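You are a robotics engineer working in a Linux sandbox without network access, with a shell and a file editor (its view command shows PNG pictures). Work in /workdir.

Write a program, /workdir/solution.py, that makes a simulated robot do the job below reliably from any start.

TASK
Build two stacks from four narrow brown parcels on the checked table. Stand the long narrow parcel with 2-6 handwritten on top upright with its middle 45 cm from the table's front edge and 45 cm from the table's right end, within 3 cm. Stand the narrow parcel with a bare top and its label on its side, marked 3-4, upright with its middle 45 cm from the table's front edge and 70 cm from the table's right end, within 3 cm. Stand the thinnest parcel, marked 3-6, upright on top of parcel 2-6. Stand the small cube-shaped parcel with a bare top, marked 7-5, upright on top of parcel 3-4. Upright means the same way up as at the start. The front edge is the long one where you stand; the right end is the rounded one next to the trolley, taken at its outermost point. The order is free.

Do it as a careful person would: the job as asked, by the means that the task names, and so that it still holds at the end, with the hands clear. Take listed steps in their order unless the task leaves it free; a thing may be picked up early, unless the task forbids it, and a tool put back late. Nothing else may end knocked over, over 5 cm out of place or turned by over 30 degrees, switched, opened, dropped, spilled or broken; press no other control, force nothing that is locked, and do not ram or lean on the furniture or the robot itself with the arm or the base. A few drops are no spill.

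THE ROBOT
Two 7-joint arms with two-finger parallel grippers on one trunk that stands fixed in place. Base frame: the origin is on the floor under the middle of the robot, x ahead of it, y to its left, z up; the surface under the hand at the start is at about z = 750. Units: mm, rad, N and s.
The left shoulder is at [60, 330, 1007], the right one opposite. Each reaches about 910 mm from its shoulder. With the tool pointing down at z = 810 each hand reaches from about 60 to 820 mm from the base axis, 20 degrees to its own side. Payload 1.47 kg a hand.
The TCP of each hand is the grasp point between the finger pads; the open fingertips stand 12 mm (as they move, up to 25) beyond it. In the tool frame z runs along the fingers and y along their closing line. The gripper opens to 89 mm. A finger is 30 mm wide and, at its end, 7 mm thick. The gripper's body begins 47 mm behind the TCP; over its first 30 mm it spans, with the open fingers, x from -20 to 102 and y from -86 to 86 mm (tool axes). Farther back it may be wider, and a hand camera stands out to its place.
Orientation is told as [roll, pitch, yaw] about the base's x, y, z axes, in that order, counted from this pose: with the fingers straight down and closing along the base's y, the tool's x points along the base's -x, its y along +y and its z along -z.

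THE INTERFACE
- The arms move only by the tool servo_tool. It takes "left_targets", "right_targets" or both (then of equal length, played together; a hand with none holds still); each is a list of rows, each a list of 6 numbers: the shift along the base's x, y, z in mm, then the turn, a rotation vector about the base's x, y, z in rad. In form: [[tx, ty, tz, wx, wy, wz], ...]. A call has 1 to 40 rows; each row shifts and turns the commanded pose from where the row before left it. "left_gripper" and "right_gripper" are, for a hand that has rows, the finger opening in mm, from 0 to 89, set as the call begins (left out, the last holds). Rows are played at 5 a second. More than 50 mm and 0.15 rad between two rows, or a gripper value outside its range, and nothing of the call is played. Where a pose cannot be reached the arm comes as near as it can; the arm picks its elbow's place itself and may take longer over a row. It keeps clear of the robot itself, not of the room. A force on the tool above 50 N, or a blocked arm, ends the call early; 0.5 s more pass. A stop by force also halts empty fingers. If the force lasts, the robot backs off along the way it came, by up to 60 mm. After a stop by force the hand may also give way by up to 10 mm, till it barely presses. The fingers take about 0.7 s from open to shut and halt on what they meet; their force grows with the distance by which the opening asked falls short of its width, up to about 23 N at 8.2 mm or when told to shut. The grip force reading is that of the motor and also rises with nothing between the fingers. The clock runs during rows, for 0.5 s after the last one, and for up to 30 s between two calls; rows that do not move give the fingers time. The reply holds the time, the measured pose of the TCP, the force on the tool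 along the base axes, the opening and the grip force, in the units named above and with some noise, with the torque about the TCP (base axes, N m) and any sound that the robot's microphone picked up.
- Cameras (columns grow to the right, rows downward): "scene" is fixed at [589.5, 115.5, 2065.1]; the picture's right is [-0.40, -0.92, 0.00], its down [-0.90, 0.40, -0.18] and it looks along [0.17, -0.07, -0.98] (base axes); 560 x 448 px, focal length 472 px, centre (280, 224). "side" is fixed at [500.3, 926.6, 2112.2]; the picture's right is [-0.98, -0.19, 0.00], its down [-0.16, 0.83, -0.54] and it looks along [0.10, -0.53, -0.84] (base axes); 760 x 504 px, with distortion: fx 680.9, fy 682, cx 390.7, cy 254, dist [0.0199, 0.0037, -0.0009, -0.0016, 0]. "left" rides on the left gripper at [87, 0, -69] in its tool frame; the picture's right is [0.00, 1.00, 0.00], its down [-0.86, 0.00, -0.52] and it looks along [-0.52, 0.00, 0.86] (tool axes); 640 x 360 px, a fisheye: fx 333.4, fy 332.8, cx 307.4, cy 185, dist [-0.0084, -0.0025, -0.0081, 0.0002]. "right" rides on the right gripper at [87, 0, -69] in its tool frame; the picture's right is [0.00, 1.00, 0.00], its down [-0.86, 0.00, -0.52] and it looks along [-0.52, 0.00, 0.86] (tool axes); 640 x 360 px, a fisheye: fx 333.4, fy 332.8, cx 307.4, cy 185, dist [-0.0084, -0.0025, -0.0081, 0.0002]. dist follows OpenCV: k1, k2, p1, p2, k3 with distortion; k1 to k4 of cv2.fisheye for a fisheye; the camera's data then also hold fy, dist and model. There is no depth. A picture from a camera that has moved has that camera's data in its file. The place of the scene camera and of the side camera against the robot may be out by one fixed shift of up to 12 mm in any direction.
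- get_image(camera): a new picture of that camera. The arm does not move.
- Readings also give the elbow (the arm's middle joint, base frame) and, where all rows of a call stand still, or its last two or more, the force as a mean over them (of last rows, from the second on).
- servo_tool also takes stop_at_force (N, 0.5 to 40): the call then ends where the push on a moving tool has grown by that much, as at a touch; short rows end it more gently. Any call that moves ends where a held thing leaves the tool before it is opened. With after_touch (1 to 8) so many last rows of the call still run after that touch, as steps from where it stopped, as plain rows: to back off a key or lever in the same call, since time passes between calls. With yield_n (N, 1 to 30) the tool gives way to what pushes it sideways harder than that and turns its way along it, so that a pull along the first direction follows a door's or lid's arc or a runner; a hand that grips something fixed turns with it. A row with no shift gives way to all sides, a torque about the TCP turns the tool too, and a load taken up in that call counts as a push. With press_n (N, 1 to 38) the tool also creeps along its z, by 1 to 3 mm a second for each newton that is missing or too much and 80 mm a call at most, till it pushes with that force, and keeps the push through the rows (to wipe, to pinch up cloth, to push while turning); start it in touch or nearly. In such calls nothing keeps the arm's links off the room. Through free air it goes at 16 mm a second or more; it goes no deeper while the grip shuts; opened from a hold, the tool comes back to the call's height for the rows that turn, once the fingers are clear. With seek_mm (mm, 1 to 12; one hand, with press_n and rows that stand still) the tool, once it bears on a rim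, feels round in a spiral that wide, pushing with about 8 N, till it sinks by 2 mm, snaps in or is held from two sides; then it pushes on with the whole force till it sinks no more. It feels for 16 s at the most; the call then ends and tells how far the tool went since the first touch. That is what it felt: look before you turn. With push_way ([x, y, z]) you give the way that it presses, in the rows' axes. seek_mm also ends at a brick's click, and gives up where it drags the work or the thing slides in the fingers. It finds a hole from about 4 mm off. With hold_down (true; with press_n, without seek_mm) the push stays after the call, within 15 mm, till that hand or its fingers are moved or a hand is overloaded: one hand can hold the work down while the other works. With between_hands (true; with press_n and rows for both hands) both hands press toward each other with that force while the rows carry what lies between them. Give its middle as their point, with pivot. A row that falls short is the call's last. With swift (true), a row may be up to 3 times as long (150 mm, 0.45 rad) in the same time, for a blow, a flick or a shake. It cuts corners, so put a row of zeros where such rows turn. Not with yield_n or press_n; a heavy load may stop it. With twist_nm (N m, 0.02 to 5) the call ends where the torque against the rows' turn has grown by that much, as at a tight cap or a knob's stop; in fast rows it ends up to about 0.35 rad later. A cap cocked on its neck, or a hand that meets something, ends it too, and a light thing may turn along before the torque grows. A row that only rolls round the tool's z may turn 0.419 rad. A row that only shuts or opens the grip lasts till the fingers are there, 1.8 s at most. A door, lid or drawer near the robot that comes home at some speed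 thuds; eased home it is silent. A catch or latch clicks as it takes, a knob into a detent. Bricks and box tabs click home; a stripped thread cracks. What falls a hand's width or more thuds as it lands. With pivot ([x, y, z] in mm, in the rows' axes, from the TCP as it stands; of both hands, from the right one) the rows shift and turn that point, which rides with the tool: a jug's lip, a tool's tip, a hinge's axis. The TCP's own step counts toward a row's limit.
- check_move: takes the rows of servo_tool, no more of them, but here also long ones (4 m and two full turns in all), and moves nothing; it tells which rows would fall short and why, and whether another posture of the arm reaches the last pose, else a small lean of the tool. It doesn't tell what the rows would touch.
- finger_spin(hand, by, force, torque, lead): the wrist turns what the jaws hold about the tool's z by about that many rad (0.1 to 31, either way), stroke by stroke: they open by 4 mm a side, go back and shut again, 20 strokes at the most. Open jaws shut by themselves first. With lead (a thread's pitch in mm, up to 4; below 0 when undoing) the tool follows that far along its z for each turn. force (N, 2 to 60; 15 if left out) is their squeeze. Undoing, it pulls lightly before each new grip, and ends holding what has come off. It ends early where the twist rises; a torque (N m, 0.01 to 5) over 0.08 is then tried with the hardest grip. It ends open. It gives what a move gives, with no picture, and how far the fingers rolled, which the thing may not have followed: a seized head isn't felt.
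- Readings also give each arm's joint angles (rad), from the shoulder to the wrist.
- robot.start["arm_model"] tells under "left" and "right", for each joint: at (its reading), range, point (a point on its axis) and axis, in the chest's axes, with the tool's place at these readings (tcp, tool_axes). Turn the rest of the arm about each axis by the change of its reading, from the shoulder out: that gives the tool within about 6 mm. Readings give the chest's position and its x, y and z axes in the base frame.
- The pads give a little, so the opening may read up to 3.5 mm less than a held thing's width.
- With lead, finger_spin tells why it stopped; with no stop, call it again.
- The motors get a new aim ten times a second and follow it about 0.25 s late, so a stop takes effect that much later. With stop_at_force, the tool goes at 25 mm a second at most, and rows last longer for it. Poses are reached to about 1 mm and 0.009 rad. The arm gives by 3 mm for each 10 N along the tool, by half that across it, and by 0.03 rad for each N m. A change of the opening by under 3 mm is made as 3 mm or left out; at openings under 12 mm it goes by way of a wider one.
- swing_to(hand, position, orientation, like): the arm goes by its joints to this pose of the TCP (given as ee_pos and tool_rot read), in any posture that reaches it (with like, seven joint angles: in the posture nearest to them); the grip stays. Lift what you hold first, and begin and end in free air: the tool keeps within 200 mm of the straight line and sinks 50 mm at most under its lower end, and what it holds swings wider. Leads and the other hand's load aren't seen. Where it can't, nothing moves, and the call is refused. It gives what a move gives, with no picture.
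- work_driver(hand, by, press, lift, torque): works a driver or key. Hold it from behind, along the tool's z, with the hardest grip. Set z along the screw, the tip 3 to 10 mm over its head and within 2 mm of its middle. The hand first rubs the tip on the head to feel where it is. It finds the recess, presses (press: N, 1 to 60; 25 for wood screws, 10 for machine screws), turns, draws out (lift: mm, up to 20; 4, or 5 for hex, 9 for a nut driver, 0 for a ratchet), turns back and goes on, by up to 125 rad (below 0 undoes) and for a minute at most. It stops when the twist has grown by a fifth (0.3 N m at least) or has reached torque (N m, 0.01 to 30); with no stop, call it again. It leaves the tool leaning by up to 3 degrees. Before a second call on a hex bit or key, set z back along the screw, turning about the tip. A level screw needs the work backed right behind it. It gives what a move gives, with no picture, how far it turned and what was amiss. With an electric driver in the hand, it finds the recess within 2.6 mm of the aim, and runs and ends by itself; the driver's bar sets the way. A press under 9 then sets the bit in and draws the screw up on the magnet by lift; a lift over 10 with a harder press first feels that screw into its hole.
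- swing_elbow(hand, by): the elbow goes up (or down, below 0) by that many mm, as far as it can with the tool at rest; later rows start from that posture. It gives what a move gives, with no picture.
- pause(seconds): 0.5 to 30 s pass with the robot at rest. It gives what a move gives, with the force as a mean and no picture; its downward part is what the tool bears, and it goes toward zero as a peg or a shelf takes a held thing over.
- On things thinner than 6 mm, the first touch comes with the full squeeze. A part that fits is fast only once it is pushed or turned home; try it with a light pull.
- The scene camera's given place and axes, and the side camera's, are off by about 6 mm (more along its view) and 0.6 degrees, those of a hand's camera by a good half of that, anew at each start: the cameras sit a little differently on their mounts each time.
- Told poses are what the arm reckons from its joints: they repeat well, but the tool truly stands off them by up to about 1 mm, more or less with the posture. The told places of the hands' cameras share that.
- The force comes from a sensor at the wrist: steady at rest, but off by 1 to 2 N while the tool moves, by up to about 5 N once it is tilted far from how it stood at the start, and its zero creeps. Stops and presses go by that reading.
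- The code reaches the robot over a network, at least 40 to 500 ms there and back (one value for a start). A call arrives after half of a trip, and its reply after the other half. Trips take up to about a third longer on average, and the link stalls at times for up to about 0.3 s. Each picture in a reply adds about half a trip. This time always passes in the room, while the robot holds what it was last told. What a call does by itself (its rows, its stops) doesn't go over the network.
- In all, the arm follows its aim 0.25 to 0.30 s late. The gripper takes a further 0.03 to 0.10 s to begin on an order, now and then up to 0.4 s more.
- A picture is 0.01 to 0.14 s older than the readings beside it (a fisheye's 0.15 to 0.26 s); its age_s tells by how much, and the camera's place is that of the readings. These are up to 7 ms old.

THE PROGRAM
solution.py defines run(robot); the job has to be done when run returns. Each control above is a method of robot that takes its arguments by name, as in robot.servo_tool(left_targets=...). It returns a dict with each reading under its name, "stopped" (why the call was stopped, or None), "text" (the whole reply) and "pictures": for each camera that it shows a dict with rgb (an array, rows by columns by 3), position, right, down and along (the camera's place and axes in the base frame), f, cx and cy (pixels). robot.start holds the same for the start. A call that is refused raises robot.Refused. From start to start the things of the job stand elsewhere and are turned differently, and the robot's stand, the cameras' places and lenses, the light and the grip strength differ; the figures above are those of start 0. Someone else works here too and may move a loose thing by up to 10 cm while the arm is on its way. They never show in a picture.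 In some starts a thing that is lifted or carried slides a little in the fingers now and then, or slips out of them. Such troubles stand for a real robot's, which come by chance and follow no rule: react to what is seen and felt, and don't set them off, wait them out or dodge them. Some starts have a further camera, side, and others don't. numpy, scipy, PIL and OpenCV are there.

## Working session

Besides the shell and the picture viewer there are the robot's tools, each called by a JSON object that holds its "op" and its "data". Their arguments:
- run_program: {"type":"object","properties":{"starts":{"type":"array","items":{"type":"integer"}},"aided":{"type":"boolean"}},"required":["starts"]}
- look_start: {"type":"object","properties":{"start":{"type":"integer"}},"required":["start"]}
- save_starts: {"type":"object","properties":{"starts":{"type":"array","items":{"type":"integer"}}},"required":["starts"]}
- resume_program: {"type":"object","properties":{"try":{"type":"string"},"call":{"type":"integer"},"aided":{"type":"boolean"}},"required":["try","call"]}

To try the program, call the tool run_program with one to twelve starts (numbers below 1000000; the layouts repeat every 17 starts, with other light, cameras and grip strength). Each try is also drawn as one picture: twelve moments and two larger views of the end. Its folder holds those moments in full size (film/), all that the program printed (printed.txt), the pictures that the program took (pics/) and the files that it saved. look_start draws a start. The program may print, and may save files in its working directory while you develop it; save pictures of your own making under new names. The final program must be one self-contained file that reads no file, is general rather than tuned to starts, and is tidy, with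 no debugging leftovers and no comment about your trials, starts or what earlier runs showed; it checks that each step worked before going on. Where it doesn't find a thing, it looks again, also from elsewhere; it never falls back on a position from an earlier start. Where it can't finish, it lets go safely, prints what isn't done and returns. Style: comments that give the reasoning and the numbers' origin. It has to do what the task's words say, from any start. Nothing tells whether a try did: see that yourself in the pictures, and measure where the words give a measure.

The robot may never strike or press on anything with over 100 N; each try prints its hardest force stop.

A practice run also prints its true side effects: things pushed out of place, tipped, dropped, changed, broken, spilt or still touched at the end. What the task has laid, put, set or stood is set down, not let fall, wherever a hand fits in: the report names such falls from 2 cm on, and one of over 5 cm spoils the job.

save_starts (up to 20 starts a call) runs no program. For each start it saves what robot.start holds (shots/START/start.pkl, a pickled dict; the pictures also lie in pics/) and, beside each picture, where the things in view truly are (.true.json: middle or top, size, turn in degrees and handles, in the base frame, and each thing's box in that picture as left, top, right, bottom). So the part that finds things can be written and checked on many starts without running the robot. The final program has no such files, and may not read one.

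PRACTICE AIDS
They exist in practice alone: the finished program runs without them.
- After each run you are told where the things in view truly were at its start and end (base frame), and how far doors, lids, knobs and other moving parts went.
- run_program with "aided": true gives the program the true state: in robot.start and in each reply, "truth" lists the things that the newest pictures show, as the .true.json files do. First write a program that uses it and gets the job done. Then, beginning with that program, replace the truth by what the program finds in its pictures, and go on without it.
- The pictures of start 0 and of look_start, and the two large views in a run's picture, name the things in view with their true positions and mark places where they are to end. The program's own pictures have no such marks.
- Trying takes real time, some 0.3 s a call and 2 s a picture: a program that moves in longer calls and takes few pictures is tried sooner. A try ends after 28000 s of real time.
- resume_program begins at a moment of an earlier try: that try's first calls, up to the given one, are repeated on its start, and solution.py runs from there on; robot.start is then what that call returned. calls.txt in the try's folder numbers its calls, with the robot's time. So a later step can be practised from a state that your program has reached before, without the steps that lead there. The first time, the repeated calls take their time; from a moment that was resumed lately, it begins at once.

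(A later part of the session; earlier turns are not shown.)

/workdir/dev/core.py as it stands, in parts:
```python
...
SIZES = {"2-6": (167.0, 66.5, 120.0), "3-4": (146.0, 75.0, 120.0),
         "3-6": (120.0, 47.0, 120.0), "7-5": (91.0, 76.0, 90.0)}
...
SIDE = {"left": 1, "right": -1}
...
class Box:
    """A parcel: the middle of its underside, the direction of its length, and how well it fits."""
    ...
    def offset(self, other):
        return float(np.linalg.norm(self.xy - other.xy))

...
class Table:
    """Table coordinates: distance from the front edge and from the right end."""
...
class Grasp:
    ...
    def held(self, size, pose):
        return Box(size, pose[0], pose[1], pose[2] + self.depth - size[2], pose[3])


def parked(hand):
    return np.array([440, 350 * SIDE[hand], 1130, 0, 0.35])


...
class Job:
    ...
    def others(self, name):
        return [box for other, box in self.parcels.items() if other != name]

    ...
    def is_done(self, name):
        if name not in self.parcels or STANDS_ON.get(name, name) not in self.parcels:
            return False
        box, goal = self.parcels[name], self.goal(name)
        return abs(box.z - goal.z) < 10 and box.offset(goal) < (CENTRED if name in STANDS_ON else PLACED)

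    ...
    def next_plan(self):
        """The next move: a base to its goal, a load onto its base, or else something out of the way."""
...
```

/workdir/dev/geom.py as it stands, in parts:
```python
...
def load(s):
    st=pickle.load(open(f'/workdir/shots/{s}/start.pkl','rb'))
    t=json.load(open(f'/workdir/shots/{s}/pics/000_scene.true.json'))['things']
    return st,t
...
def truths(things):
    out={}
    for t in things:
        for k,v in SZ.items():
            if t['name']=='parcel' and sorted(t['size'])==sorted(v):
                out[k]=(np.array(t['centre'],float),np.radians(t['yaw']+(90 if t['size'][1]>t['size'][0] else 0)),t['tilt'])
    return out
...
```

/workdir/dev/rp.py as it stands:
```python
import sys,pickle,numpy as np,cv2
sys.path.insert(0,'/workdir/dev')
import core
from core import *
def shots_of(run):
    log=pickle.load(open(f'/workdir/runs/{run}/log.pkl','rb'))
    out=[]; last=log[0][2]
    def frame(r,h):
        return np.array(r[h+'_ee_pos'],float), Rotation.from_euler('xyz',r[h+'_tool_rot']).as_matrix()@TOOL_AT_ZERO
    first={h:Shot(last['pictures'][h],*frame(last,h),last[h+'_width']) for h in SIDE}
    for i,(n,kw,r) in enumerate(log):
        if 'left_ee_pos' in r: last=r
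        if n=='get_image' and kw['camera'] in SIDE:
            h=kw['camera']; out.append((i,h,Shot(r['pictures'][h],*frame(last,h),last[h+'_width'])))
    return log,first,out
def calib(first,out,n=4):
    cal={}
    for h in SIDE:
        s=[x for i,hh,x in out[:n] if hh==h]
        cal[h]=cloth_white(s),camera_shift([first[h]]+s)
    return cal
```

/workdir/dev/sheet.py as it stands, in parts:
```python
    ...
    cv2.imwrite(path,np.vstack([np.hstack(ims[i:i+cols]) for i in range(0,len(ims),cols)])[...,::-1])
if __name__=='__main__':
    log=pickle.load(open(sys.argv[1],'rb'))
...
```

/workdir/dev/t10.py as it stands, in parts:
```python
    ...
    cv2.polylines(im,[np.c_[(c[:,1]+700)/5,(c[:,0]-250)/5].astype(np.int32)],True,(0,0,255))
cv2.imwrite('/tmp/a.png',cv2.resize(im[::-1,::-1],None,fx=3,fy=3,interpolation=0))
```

```bash
cd /workdir; cut -c1-230 runs/008_start2/debug.txt; grep -v '^  #' runs/008_start0/debug.txt | cut -c1-200
```

```text
  #1 5.8 l n26 [560.5, 190.4, 1150.3] F[-0.6, 0.4, 0.7] w88.7 r n26 [560.8, -189.7, 1150.3] F[0.0, -0.2, 0.1] w88.7 
  #4 8.1 l n7 [690.6, 230.4, 1150.4] F[-0.2, 0.5, 1.1] w88.7 r n7 [690.6, -230.2, 1150.3] F[0.2, -0.2, 0.0] w88.7 
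SURVEY cpu4.6 Table(corner=array([ 329.20623753, -542.66932611]), yaw=np.float64(-0.0046874656681772245)) clutter 2975 {'left': array([-1.1, -4.1,  4.2]), 'right': array([3.4, 2.6, 6.5])}
    2-6 (527.5,-66.2,750.0,-0.6 f1.18 h120) true [527.0, -69.0] z750.0 yaw-90.0 tilt0
    3-4 (506.6,215.8,750.0,1.0 f1.18 h120) true [506.0, 214.0] z750.0 yaw-90.0 tilt0
    3-6 (511.0,-198.4,750.0,169.9 f0.86 h120) true [512.0, -201.0] z750.0 yaw171.0 tilt0
    7-5 (498.0,370.6,750.0,40.9 f1.08 h90) true [496.0, 370.0] z750.0 yaw131.0 tilt0
PLAN cpu0.0 ('2-6', 'right', 'lean20 d32 o89.0', '(527.5,-66.2,750.0,-0.6 f1.18 h120)', [[[763.3, -94.7, 865.7, -0.0]]])
  #8 16.3 l n14 [440.9, 350.4, 1130.2] F[-0.3, 0.4, 0.8] w88.7 r n14 [528.4, -66.0, 915.3] F[0.0, 0.0, 0.1] w88.7 
LOOK 2-6 (527.1,-69.1,750.0,0.0 f1.61 h120) true [527.0, -69.0] z750.0 yaw-90.0 tilt0
  #10 17.7 r n3 [527.8, -68.8, 902.3] F[0.1, -0.2, 0.0] w88.7 
  #11 20.9 r n13 [528.1, -68.7, 838.8] F[-0.1, -0.1, 0.2] w88.7 
  #12 22.5 r n3 [528.1, -68.4, 839.5] F[-0.4, -0.4, 3.2] w70.7 
INHAND 2-6 (534.6,-69.1,747.2,-0.0 f1.59 h120) true [527.0, -69.0] z750.0 yaw-90.0 tilt0
  #14 23.9 r n3 [527.7, -69.1, 866.3] F[-0.1, -0.3, -2.8] w70.4 
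INHAND 2-6 (532.4,-69.6,773.6,-0.0 f1.44 h120) true [527.0, -70.0] z776.0 yaw-90.0 tilt0
  #16 27.2 r n13 [764.3, -93.8, 867.1] F[0.1, -0.3, -2.7] w70.4 
INHAND 2-6 (769.9,-94.7,774.8,-0.3 f1.69 h120) true [763.0, -95.0] z777.0 yaw-90.0 tilt0
  #18 29.6 r n9 [763.8, -93.9, 840.0] F[0.6, 0.1, -1.5] w70.4 stopped in row 8 (right hand): the force on the tool changed by as much as was asked; the 
  #19 31.2 r n3 [763.9, -93.8, 839.9] F[-0.1, -0.1, 0.1] w88.7 
  #20 33.2 r n7 [763.9, -93.5, 960.1] F[-0.1, -0.2, 0.1] w88.7 
  #21 34.4 r n3 [764.0, -93.5, 960.0] F[0.0, -0.2, 0.0] w88.7 
LOOK 2-6 (762.9,-94.2,750.0,0.1 f1.60 h120) true [763.0, -95.0] z750.0 yaw-90.0 tilt0
PLAN cpu0.0 ('3-4', 'left', 'lean20 d32 o89.0', '(506.6,215.8,750.0,1.0 f1.18 h120)', [[[764.5, 155.3, 865.7, -0.0]]])
  #24 38.4 l n16 [507.8, 215.8, 915.3] F[-0.1, 0.5, 0.9] w88.7 r n16 [439.9, -349.6, 1130.3] F[-0.1, -0.1, 0.1] w88.7 
LOOK 3-4 (507.0,214.1,750.0,-0.2 f1.28 h120) true [506.0, 214.0] z750.0 yaw-90.0 tilt0
  #26 39.8 l n3 [507.8, 214.5, 902.4] F[-0.4, 0.2, 0.7] w88.7 
  #27 43.0 l n13 [507.9, 214.6, 838.9] F[-0.3, 0.4, 0.9] w88.7 
  #28 44.4 l n3 [508.1, 214.2, 840.9] F[-2.1, 1.2, 5.0] w77.2 
INHAND 3-4 (507.4,213.2,746.1,-0.2 f1.29 h120) true [507.0, 214.0] z750.0 yaw-90.0 tilt0
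  #30 45.8 l n3 [507.8, 214.6, 866.4] F[0.0, 0.3, -1.7] w77.2 
INHAND 3-4 (507.4,213.2,771.8,-0.2 f1.20 h120) true [506.0, 214.0] z775.0 yaw-90.0 tilt0
  #32 49.5 l n15 [765.3, 155.9, 869.3] F[-0.2, 0.5, -1.4] w77.2 
INHAND 3-4 (764.5,154.9,774.5,-0.3 f1.34 h120) true [764.0, 156.0] z778.0 yaw-90.0 tilt0
  #34 52.0 l n9 [766.1, 156.0, 841.2] F[0.7, -0.1, -0.7] w77.2 stopped in row 9 (left hand): the force on the tool changed by as much as was asked; the c
  #35 53.2 l n3 [765.3, 155.4, 840.8] F[-0.2, 0.4, 0.7] w88.7 
  #36 55.2 l n7 [765.5, 155.9, 959.5] F[-0.3, 0.4, 0.8] w88.7 
  #37 56.4 l n3 [765.5, 156.0, 959.3] F[-0.2, 0.4, 0.6] w88.7 
LOOK 3-4 (765.7,156.2,750.0,-0.3 f1.31 h120) true [765.0, 156.0] z750.0 yaw-90.0 tilt0
PLAN cpu0.0 ('3-6', 'right', 'lean20 d32 o89.0', '(511.0,-198.4,750.0,-10.1 f0.86 h120)', [[[763.0, -184.2, 865.7, 0.0]], [[763.0, -184.2, 985.7, 0.0]], [[762.9, -94.2, 985.7, 0.0]]])
  #40 60.2 l n15 [438.6, 349.5, 1130.3] F[-0.4, 0.1, 1.0] w88.7 r n15 [511.0, -197.0, 915.6] F[0.1, -0.3, -0.1] w88.7 
LOOK 3-6 (511.9,-200.9,750.0,-9.1 f1.17 h120) true [512.0, -201.0] z750.0 yaw171.0 tilt0
  #42 61.6 r n3 [511.8, -200.2, 901.8] F[0.2, -0.5, 0.0] w88.7 
  #43 64.8 r n13 [511.8, -199.8, 838.7] F[0.4, -0.3, 0.0] w88.7 
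  #44 66.4 r n3 [511.8, -199.8, 838.7] F[0.4, -0.3, 0.1] w47.9 
INHAND 3-6 (512.2,-200.0,749.4,-9.1 f1.05 h120) true [512.0, -200.0] z750.0 yaw171.0 tilt0
  #46 67.8 r n3 [511.6, -199.5, 866.7] F[0.2, -0.1, -1.2] w47.9 
INHAND 3-6 (511.9,-200.0,777.2,-9.1 f1.04 h120) true [512.0, -200.0] z778.0 yaw171.0 tilt0
  #48 71.3 r n14 [762.3, -183.1, 866.2] F[0.1, -0.1, -1.9] w47.9 
INHAND 3-6 (763.0,-185.4,772.6,0.1 f1.03 h120) true [763.0, -184.0] z777.0 yaw180.0 tilt0
  #50 73.7 r n8 [762.3, -182.6, 990.6] F[0.2, -0.2, -1.5] w47.9 
INHAND 3-6 (763.0,-184.2,898.9,0.1 f0.96 h120) true [763.0, -183.0] z902.0 yaw180.0 tilt0
  #52 75.6 r n6 [762.5, -92.5, 989.4] F[0.2, -0.1, -1.6] w47.9 
INHAND 3-6 (762.6,-93.3,899.8,0.1 f0.89 h120) true [763.0, -93.0] z900.0 yaw180.0 tilt0
  #54 78.3 r n10 [762.9, -93.2, 958.6] F[-1.0, -0.2, 0.6] w47.9 stopped in row 10 (right hand): the force on the tool changed by as much as was asked; the
  #55 79.9 r n3 [762.8, -93.2, 958.5] F[0.0, 0.0, -0.1] w88.7 
  #56 82.1 r n8 [742.0, -93.3, 1079.3] F[0.1, -0.2, 0.1] w88.7 
  #57 83.3 r n3 [742.0, -93.4, 1079.1] F[0.2, 0.0, 0.0] w88.7 
LOOK 3-6 (762.4,-93.1,870.0,-0.2 f1.28 h120) true [763.0, -94.0] z870.0 yaw180.0 tilt0
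PLAN cpu0.0 ('7-5', 'left', 'lean20 d32 o89.0', '(498.0,370.6,750.0,40.9 f1.08 h90)', [[[766.4, 306.2, 835.7, -0.0]], [[766.4, 306.2, 955.7, -0.0]], [[765.7, 156.2, 955.7, -0.0]]])
  #60 87.2 l n15 [497.0, 369.5, 885.1] F[-0.3, 0.3, 0.6] w88.7 r n15 [439.9, -349.9, 1129.2] F[0.2, 0.0, 0.1] w88.7 
LOOK 7-5 (495.5,371.0,750.0,41.3 f1.26 h90) true [496.0, 370.0] z750.0 yaw131.0 tilt0
  #62 88.5 l n3 [494.8, 369.6, 871.4] F[-0.2, 0.3, 0.7] w88.7 
  #63 91.8 l n13 [495.3, 370.3, 808.2] F[-0.1, 0.3, 0.7] w88.7 
  #64 93.7 l n3 [495.5, 370.4, 810.7] F[-0.6, -0.5, 4.5] w79.2 
INHAND 7-5 (494.2,371.4,744.4,41.3 f1.00 h90) true [496.0, 371.0] z750.0 yaw131.0 tilt0
  #66 95.1 l n3 [494.4, 369.6, 836.3] F[-0.1, 0.3, -0.3] w79.2 
INHAND 7-5 (493.4,370.6,769.6,41.3 f1.03 h90) true [495.0, 370.0] z775.0 yaw131.0 tilt0
  #68 99.6 l n15 [767.2, 305.6, 839.5] F[-0.1, 0.5, -0.2] w79.2 
INHAND 7-5 (766.8,306.2,773.4,-0.3 f0.86 h90) true [768.0, 305.0] z778.0 yaw90.0 tilt0
  #70 102.5 l n7 [767.2, 306.4, 957.2] F[-0.4, 0.3, 0.0] w79.2 
INHAND 7-5 (767.2,305.9,893.2,-0.3 f0.73 h90) true [768.0, 306.0] z896.0 yaw90.0 tilt0
  #72 105.1 l n9 [765.9, 156.2, 957.3] F[-0.2, 0.6, -0.3] w79.2 
INHAND 7-5 (765.0,157.0,891.2,-0.3 f0.73 h90) true [767.0, 156.0] z896.0 yaw90.0 tilt0
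  #74 107.5 l n9 [765.9, 156.5, 931.1] F[-0.5, 0.1, 0.7] w79.2 stopped in row 8 (left hand): the force on the tool changed by as much as was asked; the c
  #75 108.9 l n3 [765.9, 156.6, 931.2] F[-0.1, -0.1, 1.0] w88.7 
  #76 110.9 l n7 [765.3, 156.0, 1049.4] F[-0.3, 0.4, 0.7] w88.7 
  #77 112.1 l n3 [765.3, 156.2, 1049.6] F[-0.4, 0.4, 0.9] w88.7 
LOOK 7-5 (767.4,156.5,870.0,-0.3 f1.41 h90) true [767.0, 156.0] z870.0 yaw90.0 tilt0
PLAN cpu0.0 None
  #79 114.8 l n10 [559.7, 190.0, 1149.4] F[-0.3, 0.0, 0.7] w88.7 r n10 [559.8, -189.0, 1149.1] F[0.2, 0.2, 0.0] w88.7 
  #82 117.1 l n7 [689.7, 230.1, 1149.7] F[-0.4, 0.4, 1.3] w88.7 r n7 [689.8, -230.1, 1149.1] F[0.1, -0.1, 0.0] w88.7 
SURVEY cpu4.6 Table(corner=array([ 329.20623753, -542.66932611]), yaw=np.float64(-0.0046874656681772245)) clutter 2853 {'left': array([-1.1, -4.1,  4.2]), 'right': array([3.4, 2.6, 6.5])}
    2-6 (763.8,-91.7,750.0,0.1 f1.39 h120) true [763.0, -95.0] z750.0 yaw-90.0 tilt0
    3-4 (765.9,158.9,750.0,0.2 f1.35 h120) true [765.0, 156.0] z750.0 yaw-90.0 tilt0
    3-6 (763.6,-92.1,870.0,-0.2 f1.07 h120) true [763.0, -94.0] z870.0 yaw180.0 tilt0
    7-5 (768.2,158.4,870.0,-0.1 f1.33 h90) true [767.0, 156.0] z870.0 yaw90.0 tilt0
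PLAN cpu0.0 None
  #85 124.7 l n11 [440.0, 349.7, 1129.3] F[-0.1, 0.0, 0.9] w88.7 r n11 [440.1, -349.3, 1128.7] F[0.0, 0.0, 0.0] w88.7 
SURVEY cpu4.2 Table(corner=array([ 384.00952351, -547.09021384]), yaw=np.float64(-0.0011249995253909855)) clutter 2443 {'left': array([ 3.1,  0.2, -3.4]), 'right': array([-1.1,  3.1,  2.2])}
    2-6 (586.2,-17.1,750.0,-0.8 f1.11 h120) true [584.0, -19.0] z750.0 yaw-90.0 tilt0
    3-4 (567.1,241.0,750.0,0.2 f1.24 h120) true [565.0, 239.0] z750.0 yaw-90.0 tilt0
    3-6 (569.1,-223.8,750.0,136.9 f1.00 h120) true [568.0, -224.0] z750.0 yaw-43.0 tilt0
    7-5 (602.0,381.8,750.0,58.6 f1.31 h90) true [599.0, 379.0] z750.0 yaw-33.0 tilt0
PLAN cpu0.0 ('2-6', 'right', 'lean22 d31 o89.0', '(586.2,-17.1,750.0,-0.8 f1.11 h120)', [[[816.5, -97.6, 867.2, -0.0]]])
LOOK 2-6 (584.6,-20.0,750.0,0.0 f1.50 h120) true [584.0, -19.0] z750.0 yaw-90.0 tilt0
LOOK 2-6 (585.0,-20.0,750.0,0.0 f1.51 h120) true [584.0, -19.0] z750.0 yaw-90.0 tilt0
INHAND 2-6 (591.6,-19.1,746.4,-0.0 f1.43 h120) true [585.0, -18.0] z750.0 yaw-90.0 tilt0
INHAND 2-6 (584.5,-18.8,772.0,-0.0 f1.20 h120) true [584.0, -17.0] z776.0 yaw-90.0 tilt0
INHAND 2-6 (826.0,-96.8,746.0,-0.1 f1.05 h120) true [798.0, -95.0] z750.0 yaw-91.0 tilt0
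TROUBLE in look_at parcel 2-6 isn't where it was expected
TROUBLE in move parcel 2-6 isn't where it was expected
SURVEY cpu4.4 Table(corner=array([ 384.00952351, -547.09021384]), yaw=np.float64(-0.0011249995253909855)) clutter 2410 {'left': array([ 3.1,  0.2, -3.4]), 'right': array([-1.1,  3.1,  2.2])}
    2-6 (801.2,-93.2,750.0,-0.3 f1.16 h120) true [799.0, -95.0] z750.0 yaw-90.0 tilt0
    3-4 (567.1,241.6,750.0,-0.0 f1.24 h120) true [565.0, 239.0] z750.0 yaw-90.0 tilt0
    3-6 (569.1,-224.0,750.0,136.9 f1.00 h120) true [568.0, -224.0] z750.0 yaw-43.0 tilt0
    7-5 (602.0,381.9,750.0,58.4 f1.32 h90) true [599.0, 379.0] z750.0 yaw-33.0 tilt0
PLAN cpu0.0 ('2-6', 'right', 'lean22 d31 o89.0', '(801.2,-93.2,750.0,-0.3 f1.16 h120)', [[[816.5, -97.6, 867.2, -0.0]]])
LOOK 2-6 (799.5,-96.5,750.0,0.0 f1.66 h120) true [799.0, -95.0] z750.0 yaw-90.0 tilt0
LOOK 2-6 (799.1,-96.5,750.0,0.0 f1.64 h120) true [799.0, -95.0] z750.0 yaw-90.0 tilt0
INHAND 2-6 (803.4,-97.2,746.2,-0.0 f1.38 h120) true [800.0, -95.0] z750.0 yaw-90.0 tilt0
INHAND 2-6 (804.1,-97.4,772.9,-0.0 f1.43 h120) true [800.0, -96.0] z776.0 yaw-90.0 tilt0
INHAND 2-6 (822.3,-98.5,774.8,-0.1 f1.50 h120) true [818.0, -97.0] z777.0 yaw-90.0 tilt0
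LOOK 2-6 (818.3,-97.6,750.0,-0.1 f1.53 h120) true [818.0, -97.0] z750.0 yaw-90.0 tilt0
PLAN cpu0.0 ('3-4', 'left', 'lean20 d32 o89.0', '(567.1,241.6,750.0,-0.0 f1.24 h120)', [[[816.8, 152.4, 865.7, -0.0]]])
LOOK 3-4 (566.2,239.1,750.0,0.3 f1.40 h120) true [565.0, 239.0] z750.0 yaw-90.0 tilt0
INHAND 3-4 (565.9,238.2,747.0,0.3 f1.19 h120) true [565.0, 239.0] z750.0 yaw-90.0 tilt0
INHAND 3-4 (565.9,237.9,772.5,0.3 f1.12 h120) true [565.0, 239.0] z776.0 yaw-90.0 tilt0
INHAND 3-4 (818.3,153.7,780.6,-0.1 f0.23 h120) true [731.0, 154.0] z750.0 yaw-92.0 tilt1
TROUBLE in look_at parcel 3-4 isn't where it was expected
TROUBLE in move parcel 3-4 isn't where it was expected
SURVEY cpu4.0 Table(corner=array([ 384.00952351, -547.09021384]), yaw=np.float64(-0.0011249995253909855)) clutter 2315 {'left': array([ 3.1,  0.2, -3.4]), 'right': array([-1.1,  3.1,  2.2])}
    2-6 (820.8,-94.6,750.0,-0.4 f1.19 h120) true [818.0, -97.0] z750.0 yaw-90.0 tilt0
    3-4 (731.8,156.6,750.0,-2.3 f1.20 h120) true [730.0, 154.0] z750.0 yaw-92.0 tilt0
    3-6 (569.1,-224.1,750.0,136.9 f1.00 h120) true [568.0, -224.0] z750.0 yaw-43.0 tilt0
    7-5 (601.9,381.8,750.0,56.9 f1.31 h90) true [599.0, 379.0] z750.0 yaw-33.0 tilt0
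PLAN cpu0.0 ('3-4', 'left', 'lean20 d32 o89.0', '(731.8,156.6,750.0,-2.3 f1.20 h120)', [[[816.8, 152.4, 865.7, -0.0]]])
LOOK 3-4 (730.9,154.1,750.0,-1.8 f1.36 h120) true [730.0, 154.0] z750.0 yaw-92.0 tilt0
INHAND 3-4 (731.2,153.4,746.2,-1.8 f1.15 h120) true [730.0, 154.0] z750.0 yaw-92.0 tilt0
INHAND 3-4 (730.9,153.8,773.0,-1.8 f1.29 h120) true [730.0, 154.0] z776.0 yaw-92.0 tilt0
INHAND 3-4 (816.8,157.4,785.6,-0.1 f0.30 h120) true [756.0, 152.0] z750.0 yaw-90.0 tilt0
TROUBLE in look_at parcel 3-4 isn't where it was expected
TROUBLE in move parcel 3-4 isn't where it was expected
SURVEY cpu3.6 Table(corner=array([ 384.00952351, -547.09021384]), yaw=np.float64(-0.0011249995253909855)) clutter 2307 {'left': array([ 3.1,  0.2, -3.4]), 'right': array([-1.1,  3.1,  2.2])}
    2-6 (820.3,-94.6,750.0,-0.1 f1.18 h120) true [818.0, -97.0] z750.0 yaw-90.0 tilt0
    3-4 (757.9,154.5,750.0,-0.8 f1.24 h120) true [756.0, 152.0] z750.0 yaw-90.0 tilt0
    3-6 (569.1,-224.1,750.0,136.6 f1.01 h120) true [568.0, -224.0] z750.0 yaw-43.0 tilt0
    7-5 (601.4,382.2,750.0,57.2 f1.33 h90) true [599.0, 379.0] z750.0 yaw-33.0 tilt0
PLAN cpu0.0 ('3-4', 'left', 'lean20 d32 o89.0', '(757.9,154.5,750.0,-0.8 f1.24 h120)', [[[816.8, 152.4, 865.7, -0.0]]])
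LOOK 3-4 (756.6,152.5,750.0,0.2 f1.28 h120) true [756.0, 152.0] z750.0 yaw-90.0 tilt0
INHAND 3-4 (757.4,151.6,745.9,0.2 f1.15 h120) true [757.0, 152.0] z750.0 yaw-90.0 tilt0
INHAND 3-4 (757.4,151.6,771.9,0.2 f1.34 h120) true [757.0, 152.0] z776.0 yaw-90.0 tilt0
INHAND 3-4 (816.4,151.5,774.4,-0.1 f1.28 h120) true [816.0, 152.0] z778.0 yaw-90.0 tilt0
LOOK 3-4 (818.0,152.9,750.0,-0.8 f1.34 h120) true [816.0, 152.0] z750.0 yaw-90.0 tilt0
PLAN cpu0.0 ('3-6', 'right', 'lean32 d24 o89.0', '(569.1,-224.1,750.0,-43.4 f1.01 h120)', [[[820.2, -184.6, 874.1, -0.0]], [[820.2, -184.6, 994.1, -0.0]], [[820.3, -94.6, 994.1, -0.0]]])
LOOK 3-6 (567.9,-225.8,750.0,-42.7 f1.22 h120) true [568.0, -224.0] z750.0 yaw-43.0 tilt0
INHAND 3-6 (568.2,-224.9,748.2,-42.7 f1.22 h120) true [569.0, -224.0] z750.0 yaw-43.0 tilt0
INHAND 3-6 (568.2,-224.9,775.5,-42.7 f1.25 h120) true [568.0, -224.0] z778.0 yaw-43.0 tilt0
INHAND 3-6 (820.5,-189.8,777.8,-0.1 f0.51 h120) true [821.0, -182.0] z779.0 yaw0.0 tilt0
TROUBLE in move stopped in row 7 (right hand): the held thing left the tool; the commanded pose is now the measured one
SURVEY cpu3.5 Table(corner=array([ 384.00952351, -547.09021384]), yaw=np.float64(-0.0011249995253909855)) clutter 2468 {'left': array([ 3.1,  0.2, -3.4]), 'right': array([-1.1,  3.1,  2.2])}
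    2-6 (819.8,-94.8,750.0,0.5 f1.20 h120) true [818.0, -97.0] z750.0 yaw-90.0 tilt0
    3-4 (818.4,154.6,750.0,-0.6 f1.37 h120) true [816.0, 152.0] z750.0 yaw-90.0 tilt0
    3-6 (804.6,-181.9,750.0,-1.8 f1.00 h120) true [802.0, -183.0] z750.0 yaw0.0 tilt0
    7-5 (601.4,382.2,750.0,57.6 f1.33 h90) true [599.0, 379.0] z750.0 yaw-33.0 tilt0
PLAN cpu0.0 ('7-5', 'left', 'lean25 d29 o89.0', '(601.4,382.2,750.0,57.6 f1.33 h90)', [[[820.1, 304.6, 838.9, -0.0]], [[820.1, 304.6, 958.9, -0.0]], [[818.4, 154.6, 958.9, -0.0]]])
LOOK 7-5 (598.9,379.4,750.0,55.8 f1.30 h90) true [599.0, 379.0] z750.0 yaw-33.0 tilt0
LOOK 7-5 (599.2,379.8,750.0,56.5 f1.32 h90) true [599.0, 379.0] z750.0 yaw-33.0 tilt0
INHAND 7-5 (598.9,378.9,748.0,56.5 f1.37 h90) true [600.0, 379.0] z750.0 yaw-33.0 tilt0
INHAND 7-5 (598.4,378.9,774.4,56.5 f1.39 h90) true [599.0, 379.0] z776.0 yaw-33.0 tilt0
INHAND 7-5 (821.7,305.4,744.6,-0.6 f0.51 h90) true [807.0, 304.0] z750.0 yaw-90.0 tilt0
LOOK 7-5 (807.1,304.6,750.0,-1.0 f1.21 h90) true [807.0, 304.0] z750.0 yaw-90.0 tilt0
PLAN cpu0.0 ('7-5', 'left', 'lean25 d29 o89.0', '(807.1,304.6,750.0,-1.0 f1.21 h90)', [[[820.1, 304.6, 838.9, -0.0]], [[820.1, 304.6, 958.9, -0.0]], [[818.4, 154.6, 958.9, -0.0]]])
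LOOK 7-5 (807.4,303.7,750.0,-1.3 f1.35 h90) true [807.0, 304.0] z750.0 yaw-90.0 tilt0
INHAND 7-5 (806.6,304.1,748.5,-1.3 f1.00 h90) true [807.0, 303.0] z750.0 yaw-91.0 tilt0
INHAND 7-5 (806.6,303.7,774.5,-1.3 f1.10 h90) true [807.0, 303.0] z776.0 yaw-91.0 tilt0
INHAND 7-5 (818.8,304.6,776.9,-0.6 f0.99 h90) true [820.0, 304.0] z779.0 yaw-90.0 tilt0
INHAND 7-5 (819.2,304.6,896.0,-0.6 f0.93 h90) true [819.0, 304.0] z898.0 yaw-90.0 tilt0
INHAND 7-5 (817.9,154.6,895.6,-0.6 f0.74 h90) true [818.0, 154.0] z898.0 yaw-90.0 tilt0
LOOK 7-5 (819.6,154.6,870.0,-0.6 f1.36 h90) true [818.0, 154.0] z870.0 yaw-90.0 tilt0
PLAN cpu0.0 ('3-6', 'right', 'lean20 d14 o63.0', '(804.6,-181.9,750.0,-1.8 f1.00 h120)', [[[804.3, -247.6, 884.0, -0.0]]])
LOOK 3-6 (803.0,-184.0,750.0,0.3 f1.15 h120) true [802.0, -183.0] z750.0 yaw0.0 tilt0
LOOK 3-6 (802.6,-184.0,750.0,0.2 f1.15 h120) true [802.0, -183.0] z750.0 yaw0.0 tilt0
INHAND 3-6 (801.9,-184.0,749.2,0.2 f1.07 h120) true [802.0, -183.0] z750.0 yaw0.0 tilt0
INHAND 3-6 (801.4,-183.6,778.8,0.2 f1.08 h120) true [801.0, -183.0] z778.0 yaw0.0 tilt0
INHAND 3-6 (803.5,-247.6,776.2,-0.1 f1.39 h120) true [803.0, -247.0] z778.0 yaw0.0 tilt0
LOOK 3-6 (804.5,-247.6,750.0,-0.1 f1.18 h120) true [804.0, -247.0] z750.0 yaw0.0 tilt0
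PLAN cpu0.0 ('3-6', 'right', 'lean32 d24 o89.0', '(804.5,-247.6,750.0,-0.1 f1.18 h120)', [[[820.5, -184.8, 874.1, 0.0]], [[820.5, -184.8, 994.1, 0.0]], [[819.8, -94.8, 994.1, 0.0]]])
LOOK 3-6 (803.7,-247.9,750.0,0.6 f1.30 h120) true [804.0, -247.0] z750.0 yaw0.0 tilt0
INHAND 3-6 (803.3,-247.6,748.8,0.6 f1.42 h120) true [804.0, -246.0] z750.0 yaw0.0 tilt0
INHAND 3-6 (803.2,-247.4,776.0,0.6 f1.32 h120) true [804.0, -246.0] z778.0 yaw0.0 tilt0
INHAND 3-6 (816.3,-181.4,785.9,0.5 f1.03 h120) true [820.0, -183.0] z778.0 yaw0.0 tilt0
INHAND 3-6 (820.5,-185.7,889.2,0.5 f1.17 h120) true [821.0, -183.0] z893.0 yaw0.0 tilt2
INHAND 3-6 (817.6,-94.3,897.6,0.5 f1.19 h120) true [821.0, -93.0] z893.0 yaw0.0 tilt4
LOOK 3-6 (823.0,-94.5,870.0,-0.4 f1.16 h120) true [822.0, -94.0] z870.0 yaw0.0 tilt0
PLAN cpu0.0 None
SURVEY cpu3.8 Table(corner=array([ 384.00952351, -547.09021384]), yaw=np.float64(-0.0011249995253909855)) clutter 1939 {'left': array([ 3.1,  0.2, -3.4]), 'right': array([-1.1,  3.1,  2.2])}
    2-6 (820.9,-94.8,750.0,-0.4 f1.32 h120) true [818.0, -97.0] z750.0 yaw-90.0 tilt0
    3-4 (818.9,153.5,750.0,-1.8 f1.40 h120) true [816.0, 152.0] z750.0 yaw-90.0 tilt0
    3-6 (823.9,-92.5,870.0,-1.3 f1.08 h120) true [822.0, -94.0] z870.0 yaw0.0 tilt0
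    7-5 (819.2,156.2,870.0,-1.0 f1.31 h90) true [818.0, 154.0] z870.0 yaw-90.0 tilt0
PLAN cpu0.0 None
```

View /workdir/runs/008_start2/film.png

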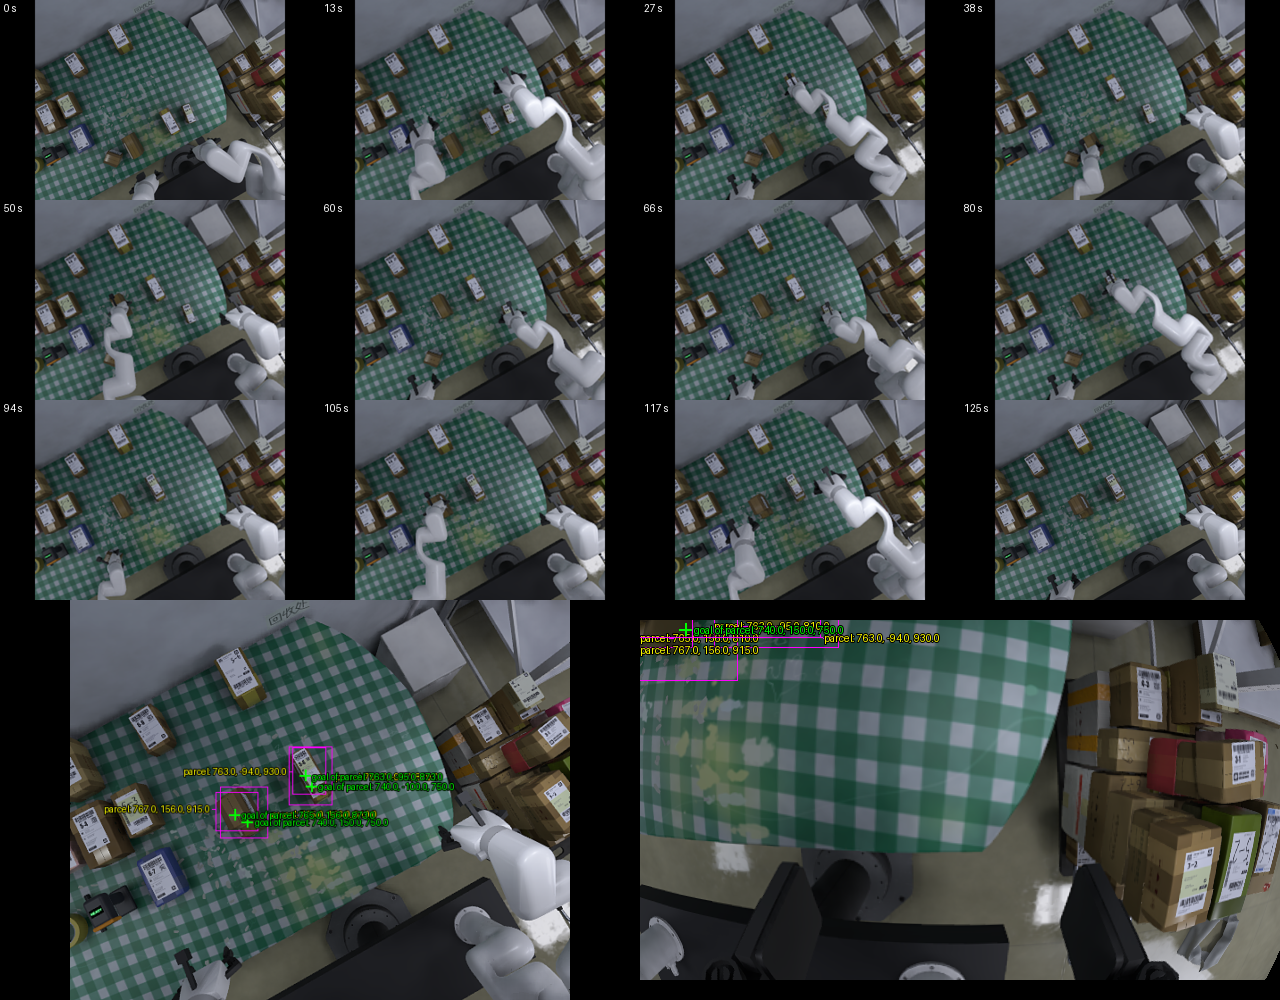

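```bash
cd /workdir/dev; cat > ih.py <<'E'
from rp import *
import re
def inhand(run):
    log,first,out=shots_of(run); cal=calib(first,out)
    res=[]
    for i,h,s in out:
        if s.opening<85: res.append((i,h,s))
    return log,cal,res
if __name__=='__main__':
    run=sys.argv[1]; log,cal,res=inhand(run)
    ims=[]
    for i,h,s in res:
        im=cv2.resize(s.picture['rgb'],(320,180),interpolation=cv2.INTER_AREA); im=np.clip(im*1.4,0,255).astype(np.uint8)
        cv2.putText(im,f'{i} w{s.opening} F{log[i-1][2].get(h+"_force",[0,0,0])[2]}',(2,12),0,.45,(255,255,0),1); ims.append(im)
    while len(ims)%5: ims.append(ims[0]*0)
    cv2.imwrite('/tmp/a.png',np.vstack([np.hstack(ims[k:k+5]) for k in range(0,len(ims),5)])[...,::-1])
E
python ih.py 008_start0; grep -A1 -B1 INHAND ../runs/008_start0/debug.txt | grep '^  #' | cut -c1-100 | head -60
```

```text
  #14 26.5 r n3 [586.6, -18.8, 841.6] F[1.4, -1.3, 2.6] w69.4 
  #16 28.4 r n3 [586.1, -18.3, 867.1] F[0.2, -0.2, -2.7] w69.1 
  #18 32.4 r n14 [817.1, -96.4, 869.5] F[0.5, -0.3, -1.6] w68.8 
  #20 34.2 r n3 [818.1, -96.0, 869.4] F[1.1, -0.1, 0.2] w68.8 stopped in row 3 (right hand): the for
  #38 63.4 r n3 [798.1, -96.3, 840.8] F[0.6, -0.5, 2.3] w70.1 
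  #40 65.3 r n3 [798.1, -96.8, 867.6] F[0.3, -0.6, -2.6] w70.1 
  #42 67.2 r n2 [815.9, -97.6, 868.6] F[0.4, 0.0, -3.1] w69.4 
  #44 70.0 r n9 [815.9, -97.8, 841.1] F[0.5, 0.2, -2.6] w69.4 stopped in row 8 (right hand): the for
  #54 87.0 l n3 [567.0, 239.3, 840.2] F[-1.6, 0.5, 4.0] w77.1 
  #56 88.8 l n3 [566.5, 239.0, 866.4] F[0.0, -0.3, -1.7] w77.1 
  #58 93.1 l n15 [818.0, 152.4, 868.9] F[0.2, 0.1, 0.0] w76.8 
  #60 95.0 l n10 [818.0, 152.2, 867.1] F[0.0, 0.0, 0.6] w76.8 stopped in row 3 (left hand): the forc
  #76 121.6 l n3 [731.0, 154.5, 839.9] F[-1.9, 0.2, 4.8] w77.1 
  #78 123.4 l n3 [730.9, 154.6, 866.1] F[0.0, 0.1, -1.8] w77.1 
  #80 126.0 l n6 [817.5, 153.9, 866.9] F[0.5, 0.1, -0.1] w77.1 
  #82 127.8 l n9 [817.8, 152.8, 867.0] F[-0.4, -0.1, 0.4] w77.1 stopped in row 3 (left hand): the fo
  #98 153.8 l n3 [756.5, 152.6, 839.9] F[-0.7, 1.3, 3.4] w77.1 
  #100 155.7 l n3 [756.3, 152.7, 865.7] F[0.3, -0.2, -2.1] w77.1 
  #102 158.0 l n5 [815.9, 152.3, 868.2] F[0.1, 0.2, -1.8] w77.1 
  #104 160.8 l n9 [816.3, 152.6, 840.0] F[-0.2, 0.4, -1.7] w77.1 stopped in row 8 (left hand): the f
  #114 177.7 r n3 [568.7, -225.0, 844.9] F[-0.3, 0.2, -0.3] w48.0 
  #116 179.6 r n3 [568.3, -224.9, 872.8] F[0.5, -0.5, -2.1] w48.0 
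  #118 183.7 r n14 [821.1, -183.5, 873.8] F[0.4, -0.3, -1.7] w48.0 
  #120 186.3 r n7 [820.8, -183.4, 992.4] F[0.4, 0.3, 0.0] w0.0 stopped in row 7 (right hand): the he
  #135 210.4 l n3 [598.4, 378.8, 812.6] F[-2.0, -0.1, 3.8] w79.4 
  #137 212.3 l n3 [598.2, 379.1, 839.1] F[-0.4, 0.1, -0.4] w79.4 
  #139 216.3 l n14 [819.2, 304.2, 840.3] F[-0.5, -0.4, 0.3] w79.4 
  #141 218.0 l n3 [819.2, 304.0, 840.2] F[-0.2, 0.0, 0.9] w79.4 stopped in row 3 (left hand): the fo
  #151 232.7 l n3 [807.2, 303.8, 812.4] F[-0.1, 0.2, 2.6] w79.4 
  #153 234.6 l n3 [807.4, 303.7, 838.4] F[-0.1, -0.3, -0.5] w79.4 
  #155 236.2 l n2 [819.7, 304.2, 840.7] F[-0.2, 0.1, -0.5] w79.4 
  #157 238.9 l n7 [819.9, 304.5, 960.3] F[-0.2, 0.3, -0.6] w79.4 
  #159 241.9 l n9 [818.3, 154.6, 960.7] F[0.0, -0.1, -0.7] w79.4 
  #161 244.8 l n9 [818.8, 154.4, 932.3] F[0.5, -0.5, 0.2] w79.4 stopped in row 8 (left hand): the fo
  #173 263.2 r n3 [803.3, -184.4, 856.1] F[0.6, -0.4, 0.2] w48.3 
  #175 265.1 r n3 [802.8, -184.0, 884.6] F[0.6, 0.3, -1.4] w48.3 
  #177 267.4 r n5 [805.0, -248.0, 884.3] F[0.7, -0.2, -1.6] w48.3 
  #179 270.1 r n9 [805.0, -248.3, 856.5] F[0.8, 0.1, -1.5] w48.0 stopped in row 8 (right hand): the 
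  #189 285.9 r n3 [803.1, -247.8, 845.0] F[0.7, 0.2, 0.2] w48.0 
  #191 287.8 r n3 [803.1, -247.4, 873.0] F[0.6, 0.4, -1.5] w48.0 
  #193 290.1 r n5 [819.5, -184.4, 873.6] F[0.3, -0.1, -1.4] w48.0 
  #195 292.7 r n7 [819.7, -184.1, 992.6] F[0.7, 0.1, -1.4] w48.0 
  #197 295.1 r n6 [819.4, -94.4, 1000.4] F[0.3, -0.2, -1.5] w48.0 
  #199 297.7 r n9 [819.2, -94.7, 977.0] F[0.5, 0.3, 0.0] w48.0 stopped in row 7 (right hand): the fo
```

View /tmp/a.png

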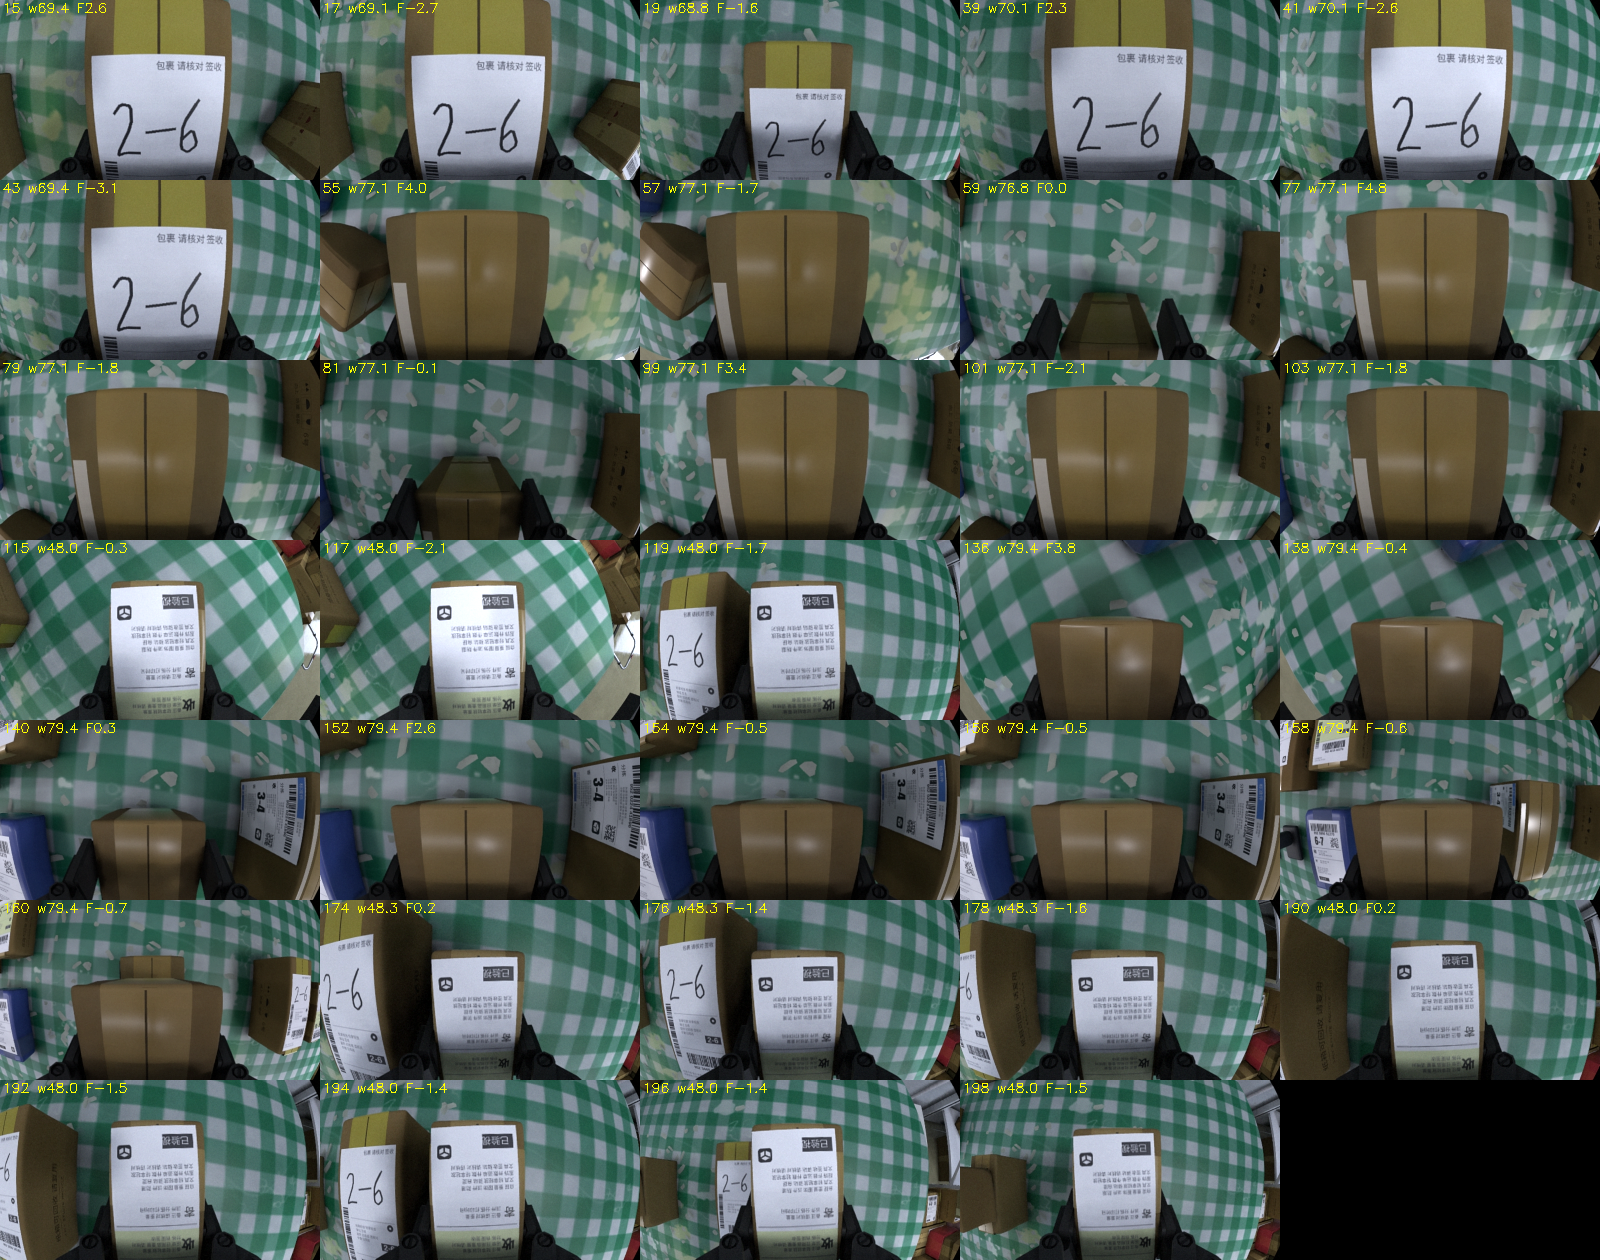

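```bash
cd /workdir/dev; sed -n 308,320p core.py; cat > pl.py <<'E'
import sys,time,numpy as np
from rp import *
import geom
class FakeArms:
    def __init__(s): s.p={h:parked(h) for h in SIDE}
    def pose(s,h): return s.p[h]
    def can_go(s,h,p): return True
def mk(dx,dy,parcels):
    j=Job.__new__(Job); j.arms=FakeArms(); j.table=Table(np.array([382.+dx,-546.+dy]),0.); j.parcels=dict(parcels)
    pts=[[x+dx,y+dy,750+z] for x in range(690,866,5) for y in range(465,591,5) for z in (20,40,60)]
    j.clutter=cKDTree(pts); return j
def layout(s):
    st,t=geom.load(s); tt=[x for x in t if 'top' in x][0]['top']; T=geom.truths(t)
    return tt[0]-960,tt[1]-60,{n:Box(SIZES[n],c[0],c[1],750.,y,1.) for n,(c,y,_) in T.items()}
def solve(j,verbose=False):
    seq=[]
    for k in range(12):
        p=j.next_plan()
        if not p: break
        name,g,box,legs=p; e=legs[-1][-1]
        b=g.held(SIZES[name],e); under=[o.top for o in j.others(name) if o.offset(b)<o.size[1]/2]
        j.parcels[name]=replace(b,z=max([750.]+under))
        seq.append(f"{name}{g.hand[0]}{np.degrees(g.lean):.0f}/d{g.depth:.0f}/o{g.opening:.0f}/"+''.join(str(len(l)) for l in legs))
    return all(j.is_done(n) for n in SIZES),seq
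if __name__=='__main__':
    for s in range(17):
        dx,dy,P=layout(s); t=time.time(); ok,seq=solve(mk(dx,dy,P)); print(s,dx,dy,ok,seq,round(time.time()-t,1))
E
python pl.py
```

```text
    return contrast / (length + 0.2)


def refine(box, views, others=(), free=(1, 1, 0, 1)):
    """Move a box until its outline lies on the parcel's; `free` says which of x, y, z, yaw may change."""
    masks = [view.clear_of(others) for view in views]
    pose = [box.x, box.y, box.z, box.yaw]
    for blur, halvings in ((10, 1), (5, 1), (3, 2)):
        steps = np.array([1, 1, 1, 0.015]) * free * blur / 2
        pose, fit = climb(lambda poses: outline_fit(box.size, poses, views, masks, blur), pose, steps, halvings)
    return Box(box.size, *pose, fit)


0 0.0 0.0 True ['2-6r22/d31/o89/1', '3-4l20/d32/o89/1', '3-6r30/d26/o89/111', '7-5l25/d29/o89/111'] 0.1
1 -50.0 0.0 True ['2-6r20/d32/o89/1', '3-4l20/d32/o89/1', '3-6r20/d32/o89/111', '7-5l20/d32/o89/111'] 0.1
2 -50.0 0.0 True ['2-6r20/d32/o89/1', '3-4l20/d32/o89/1', '3-6r20/d32/o89/111', '7-5l20/d32/o89/111'] 0.1
3 0.0 -50.0 True ['2-6r20/d32/o89/1', '3-4l22/d31/o89/1', '3-6r28/d27/o89/111', '7-5l28/d27/o89/111'] 0.1
4 50.0 0.0 True ['2-6r35/d22/o89/1', '3-4l30/d26/o89/1', '3-6r42/d16/o89/211', '7-5l35/d22/o89/111'] 0.1
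5 0.0 50.0 True ['2-6r28/d27/o89/1', '3-4l20/d32/o89/1', '3-6r35/d22/o89/211', '7-5l22/d31/o89/111'] 0.1
6 0.0 0.0 True ['2-6r22/d14/o89/1', '3-4l20/d32/o89/1', '3-6r30/d26/o89/111', '7-5l25/d29/o89/111'] 0.1
7 0.0 0.0 True ['2-6r22/d31/o89/1', '3-4l20/d32/o89/1', '3-6r30/d26/o89/111', '7-5l25/d29/o89/111'] 0.1
8 0.0 -50.0 True ['2-6r20/d32/o89/1', '3-4l22/d31/o89/1', '3-6r28/d27/o89/111', '7-5l28/d27/o89/111'] 0.1
9 0.0 -50.0 True ['2-6r20/d32/o89/1', '3-4l22/d31/o89/1', '3-6r28/d27/o89/111', '7-5l28/d27/o89/111'] 0.1
10 50.0 0.0 True ['2-6r35/d22/o89/1', '3-4l30/d26/o89/1', '3-6r42/d16/o89/111', '7-5l35/d22/o89/111'] 0.1
11 0.0 -50.0 True ['2-6r20/d32/o89/1', '3-4l22/d31/o89/1', '3-6r28/d27/o89/111', '7-5l28/d27/o89/211'] 0.1
12 -50.0 0.0 True ['2-6r20/d32/o89/1', '3-4l20/d32/o89/1', '3-6r20/d32/o89/111', '7-5l20/d32/o89/111'] 0.1
13 -50.0 50.0 True ['2-6r20/d32/o89/1', '3-4l20/d32/o89/1', '3-6r25/d29/o89/111', '7-5l20/d32/o89/111'] 0.1
14 0.0 0.0 True ['2-6r22/d31/o89/1', '3-4l20/d32/o89/1', '3-6r30/d26/o89/111', '7-5l25/d29/o89/111'] 0.1
15 -50.0 50.0 True ['2-6r20/d32/o89/1', '3-4l20/d32/o89/1', '3-6r25/d29/o89/111', '7-5l20/d32/o89/111'] 0.1
16 0.0 -50.0 True ['2-6r20/d32/o89/1', '3-4l22/d31/o89/1', '3-6r28/d27/o89/211', '7-5l28/d27/o89/111'] 0.1
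```

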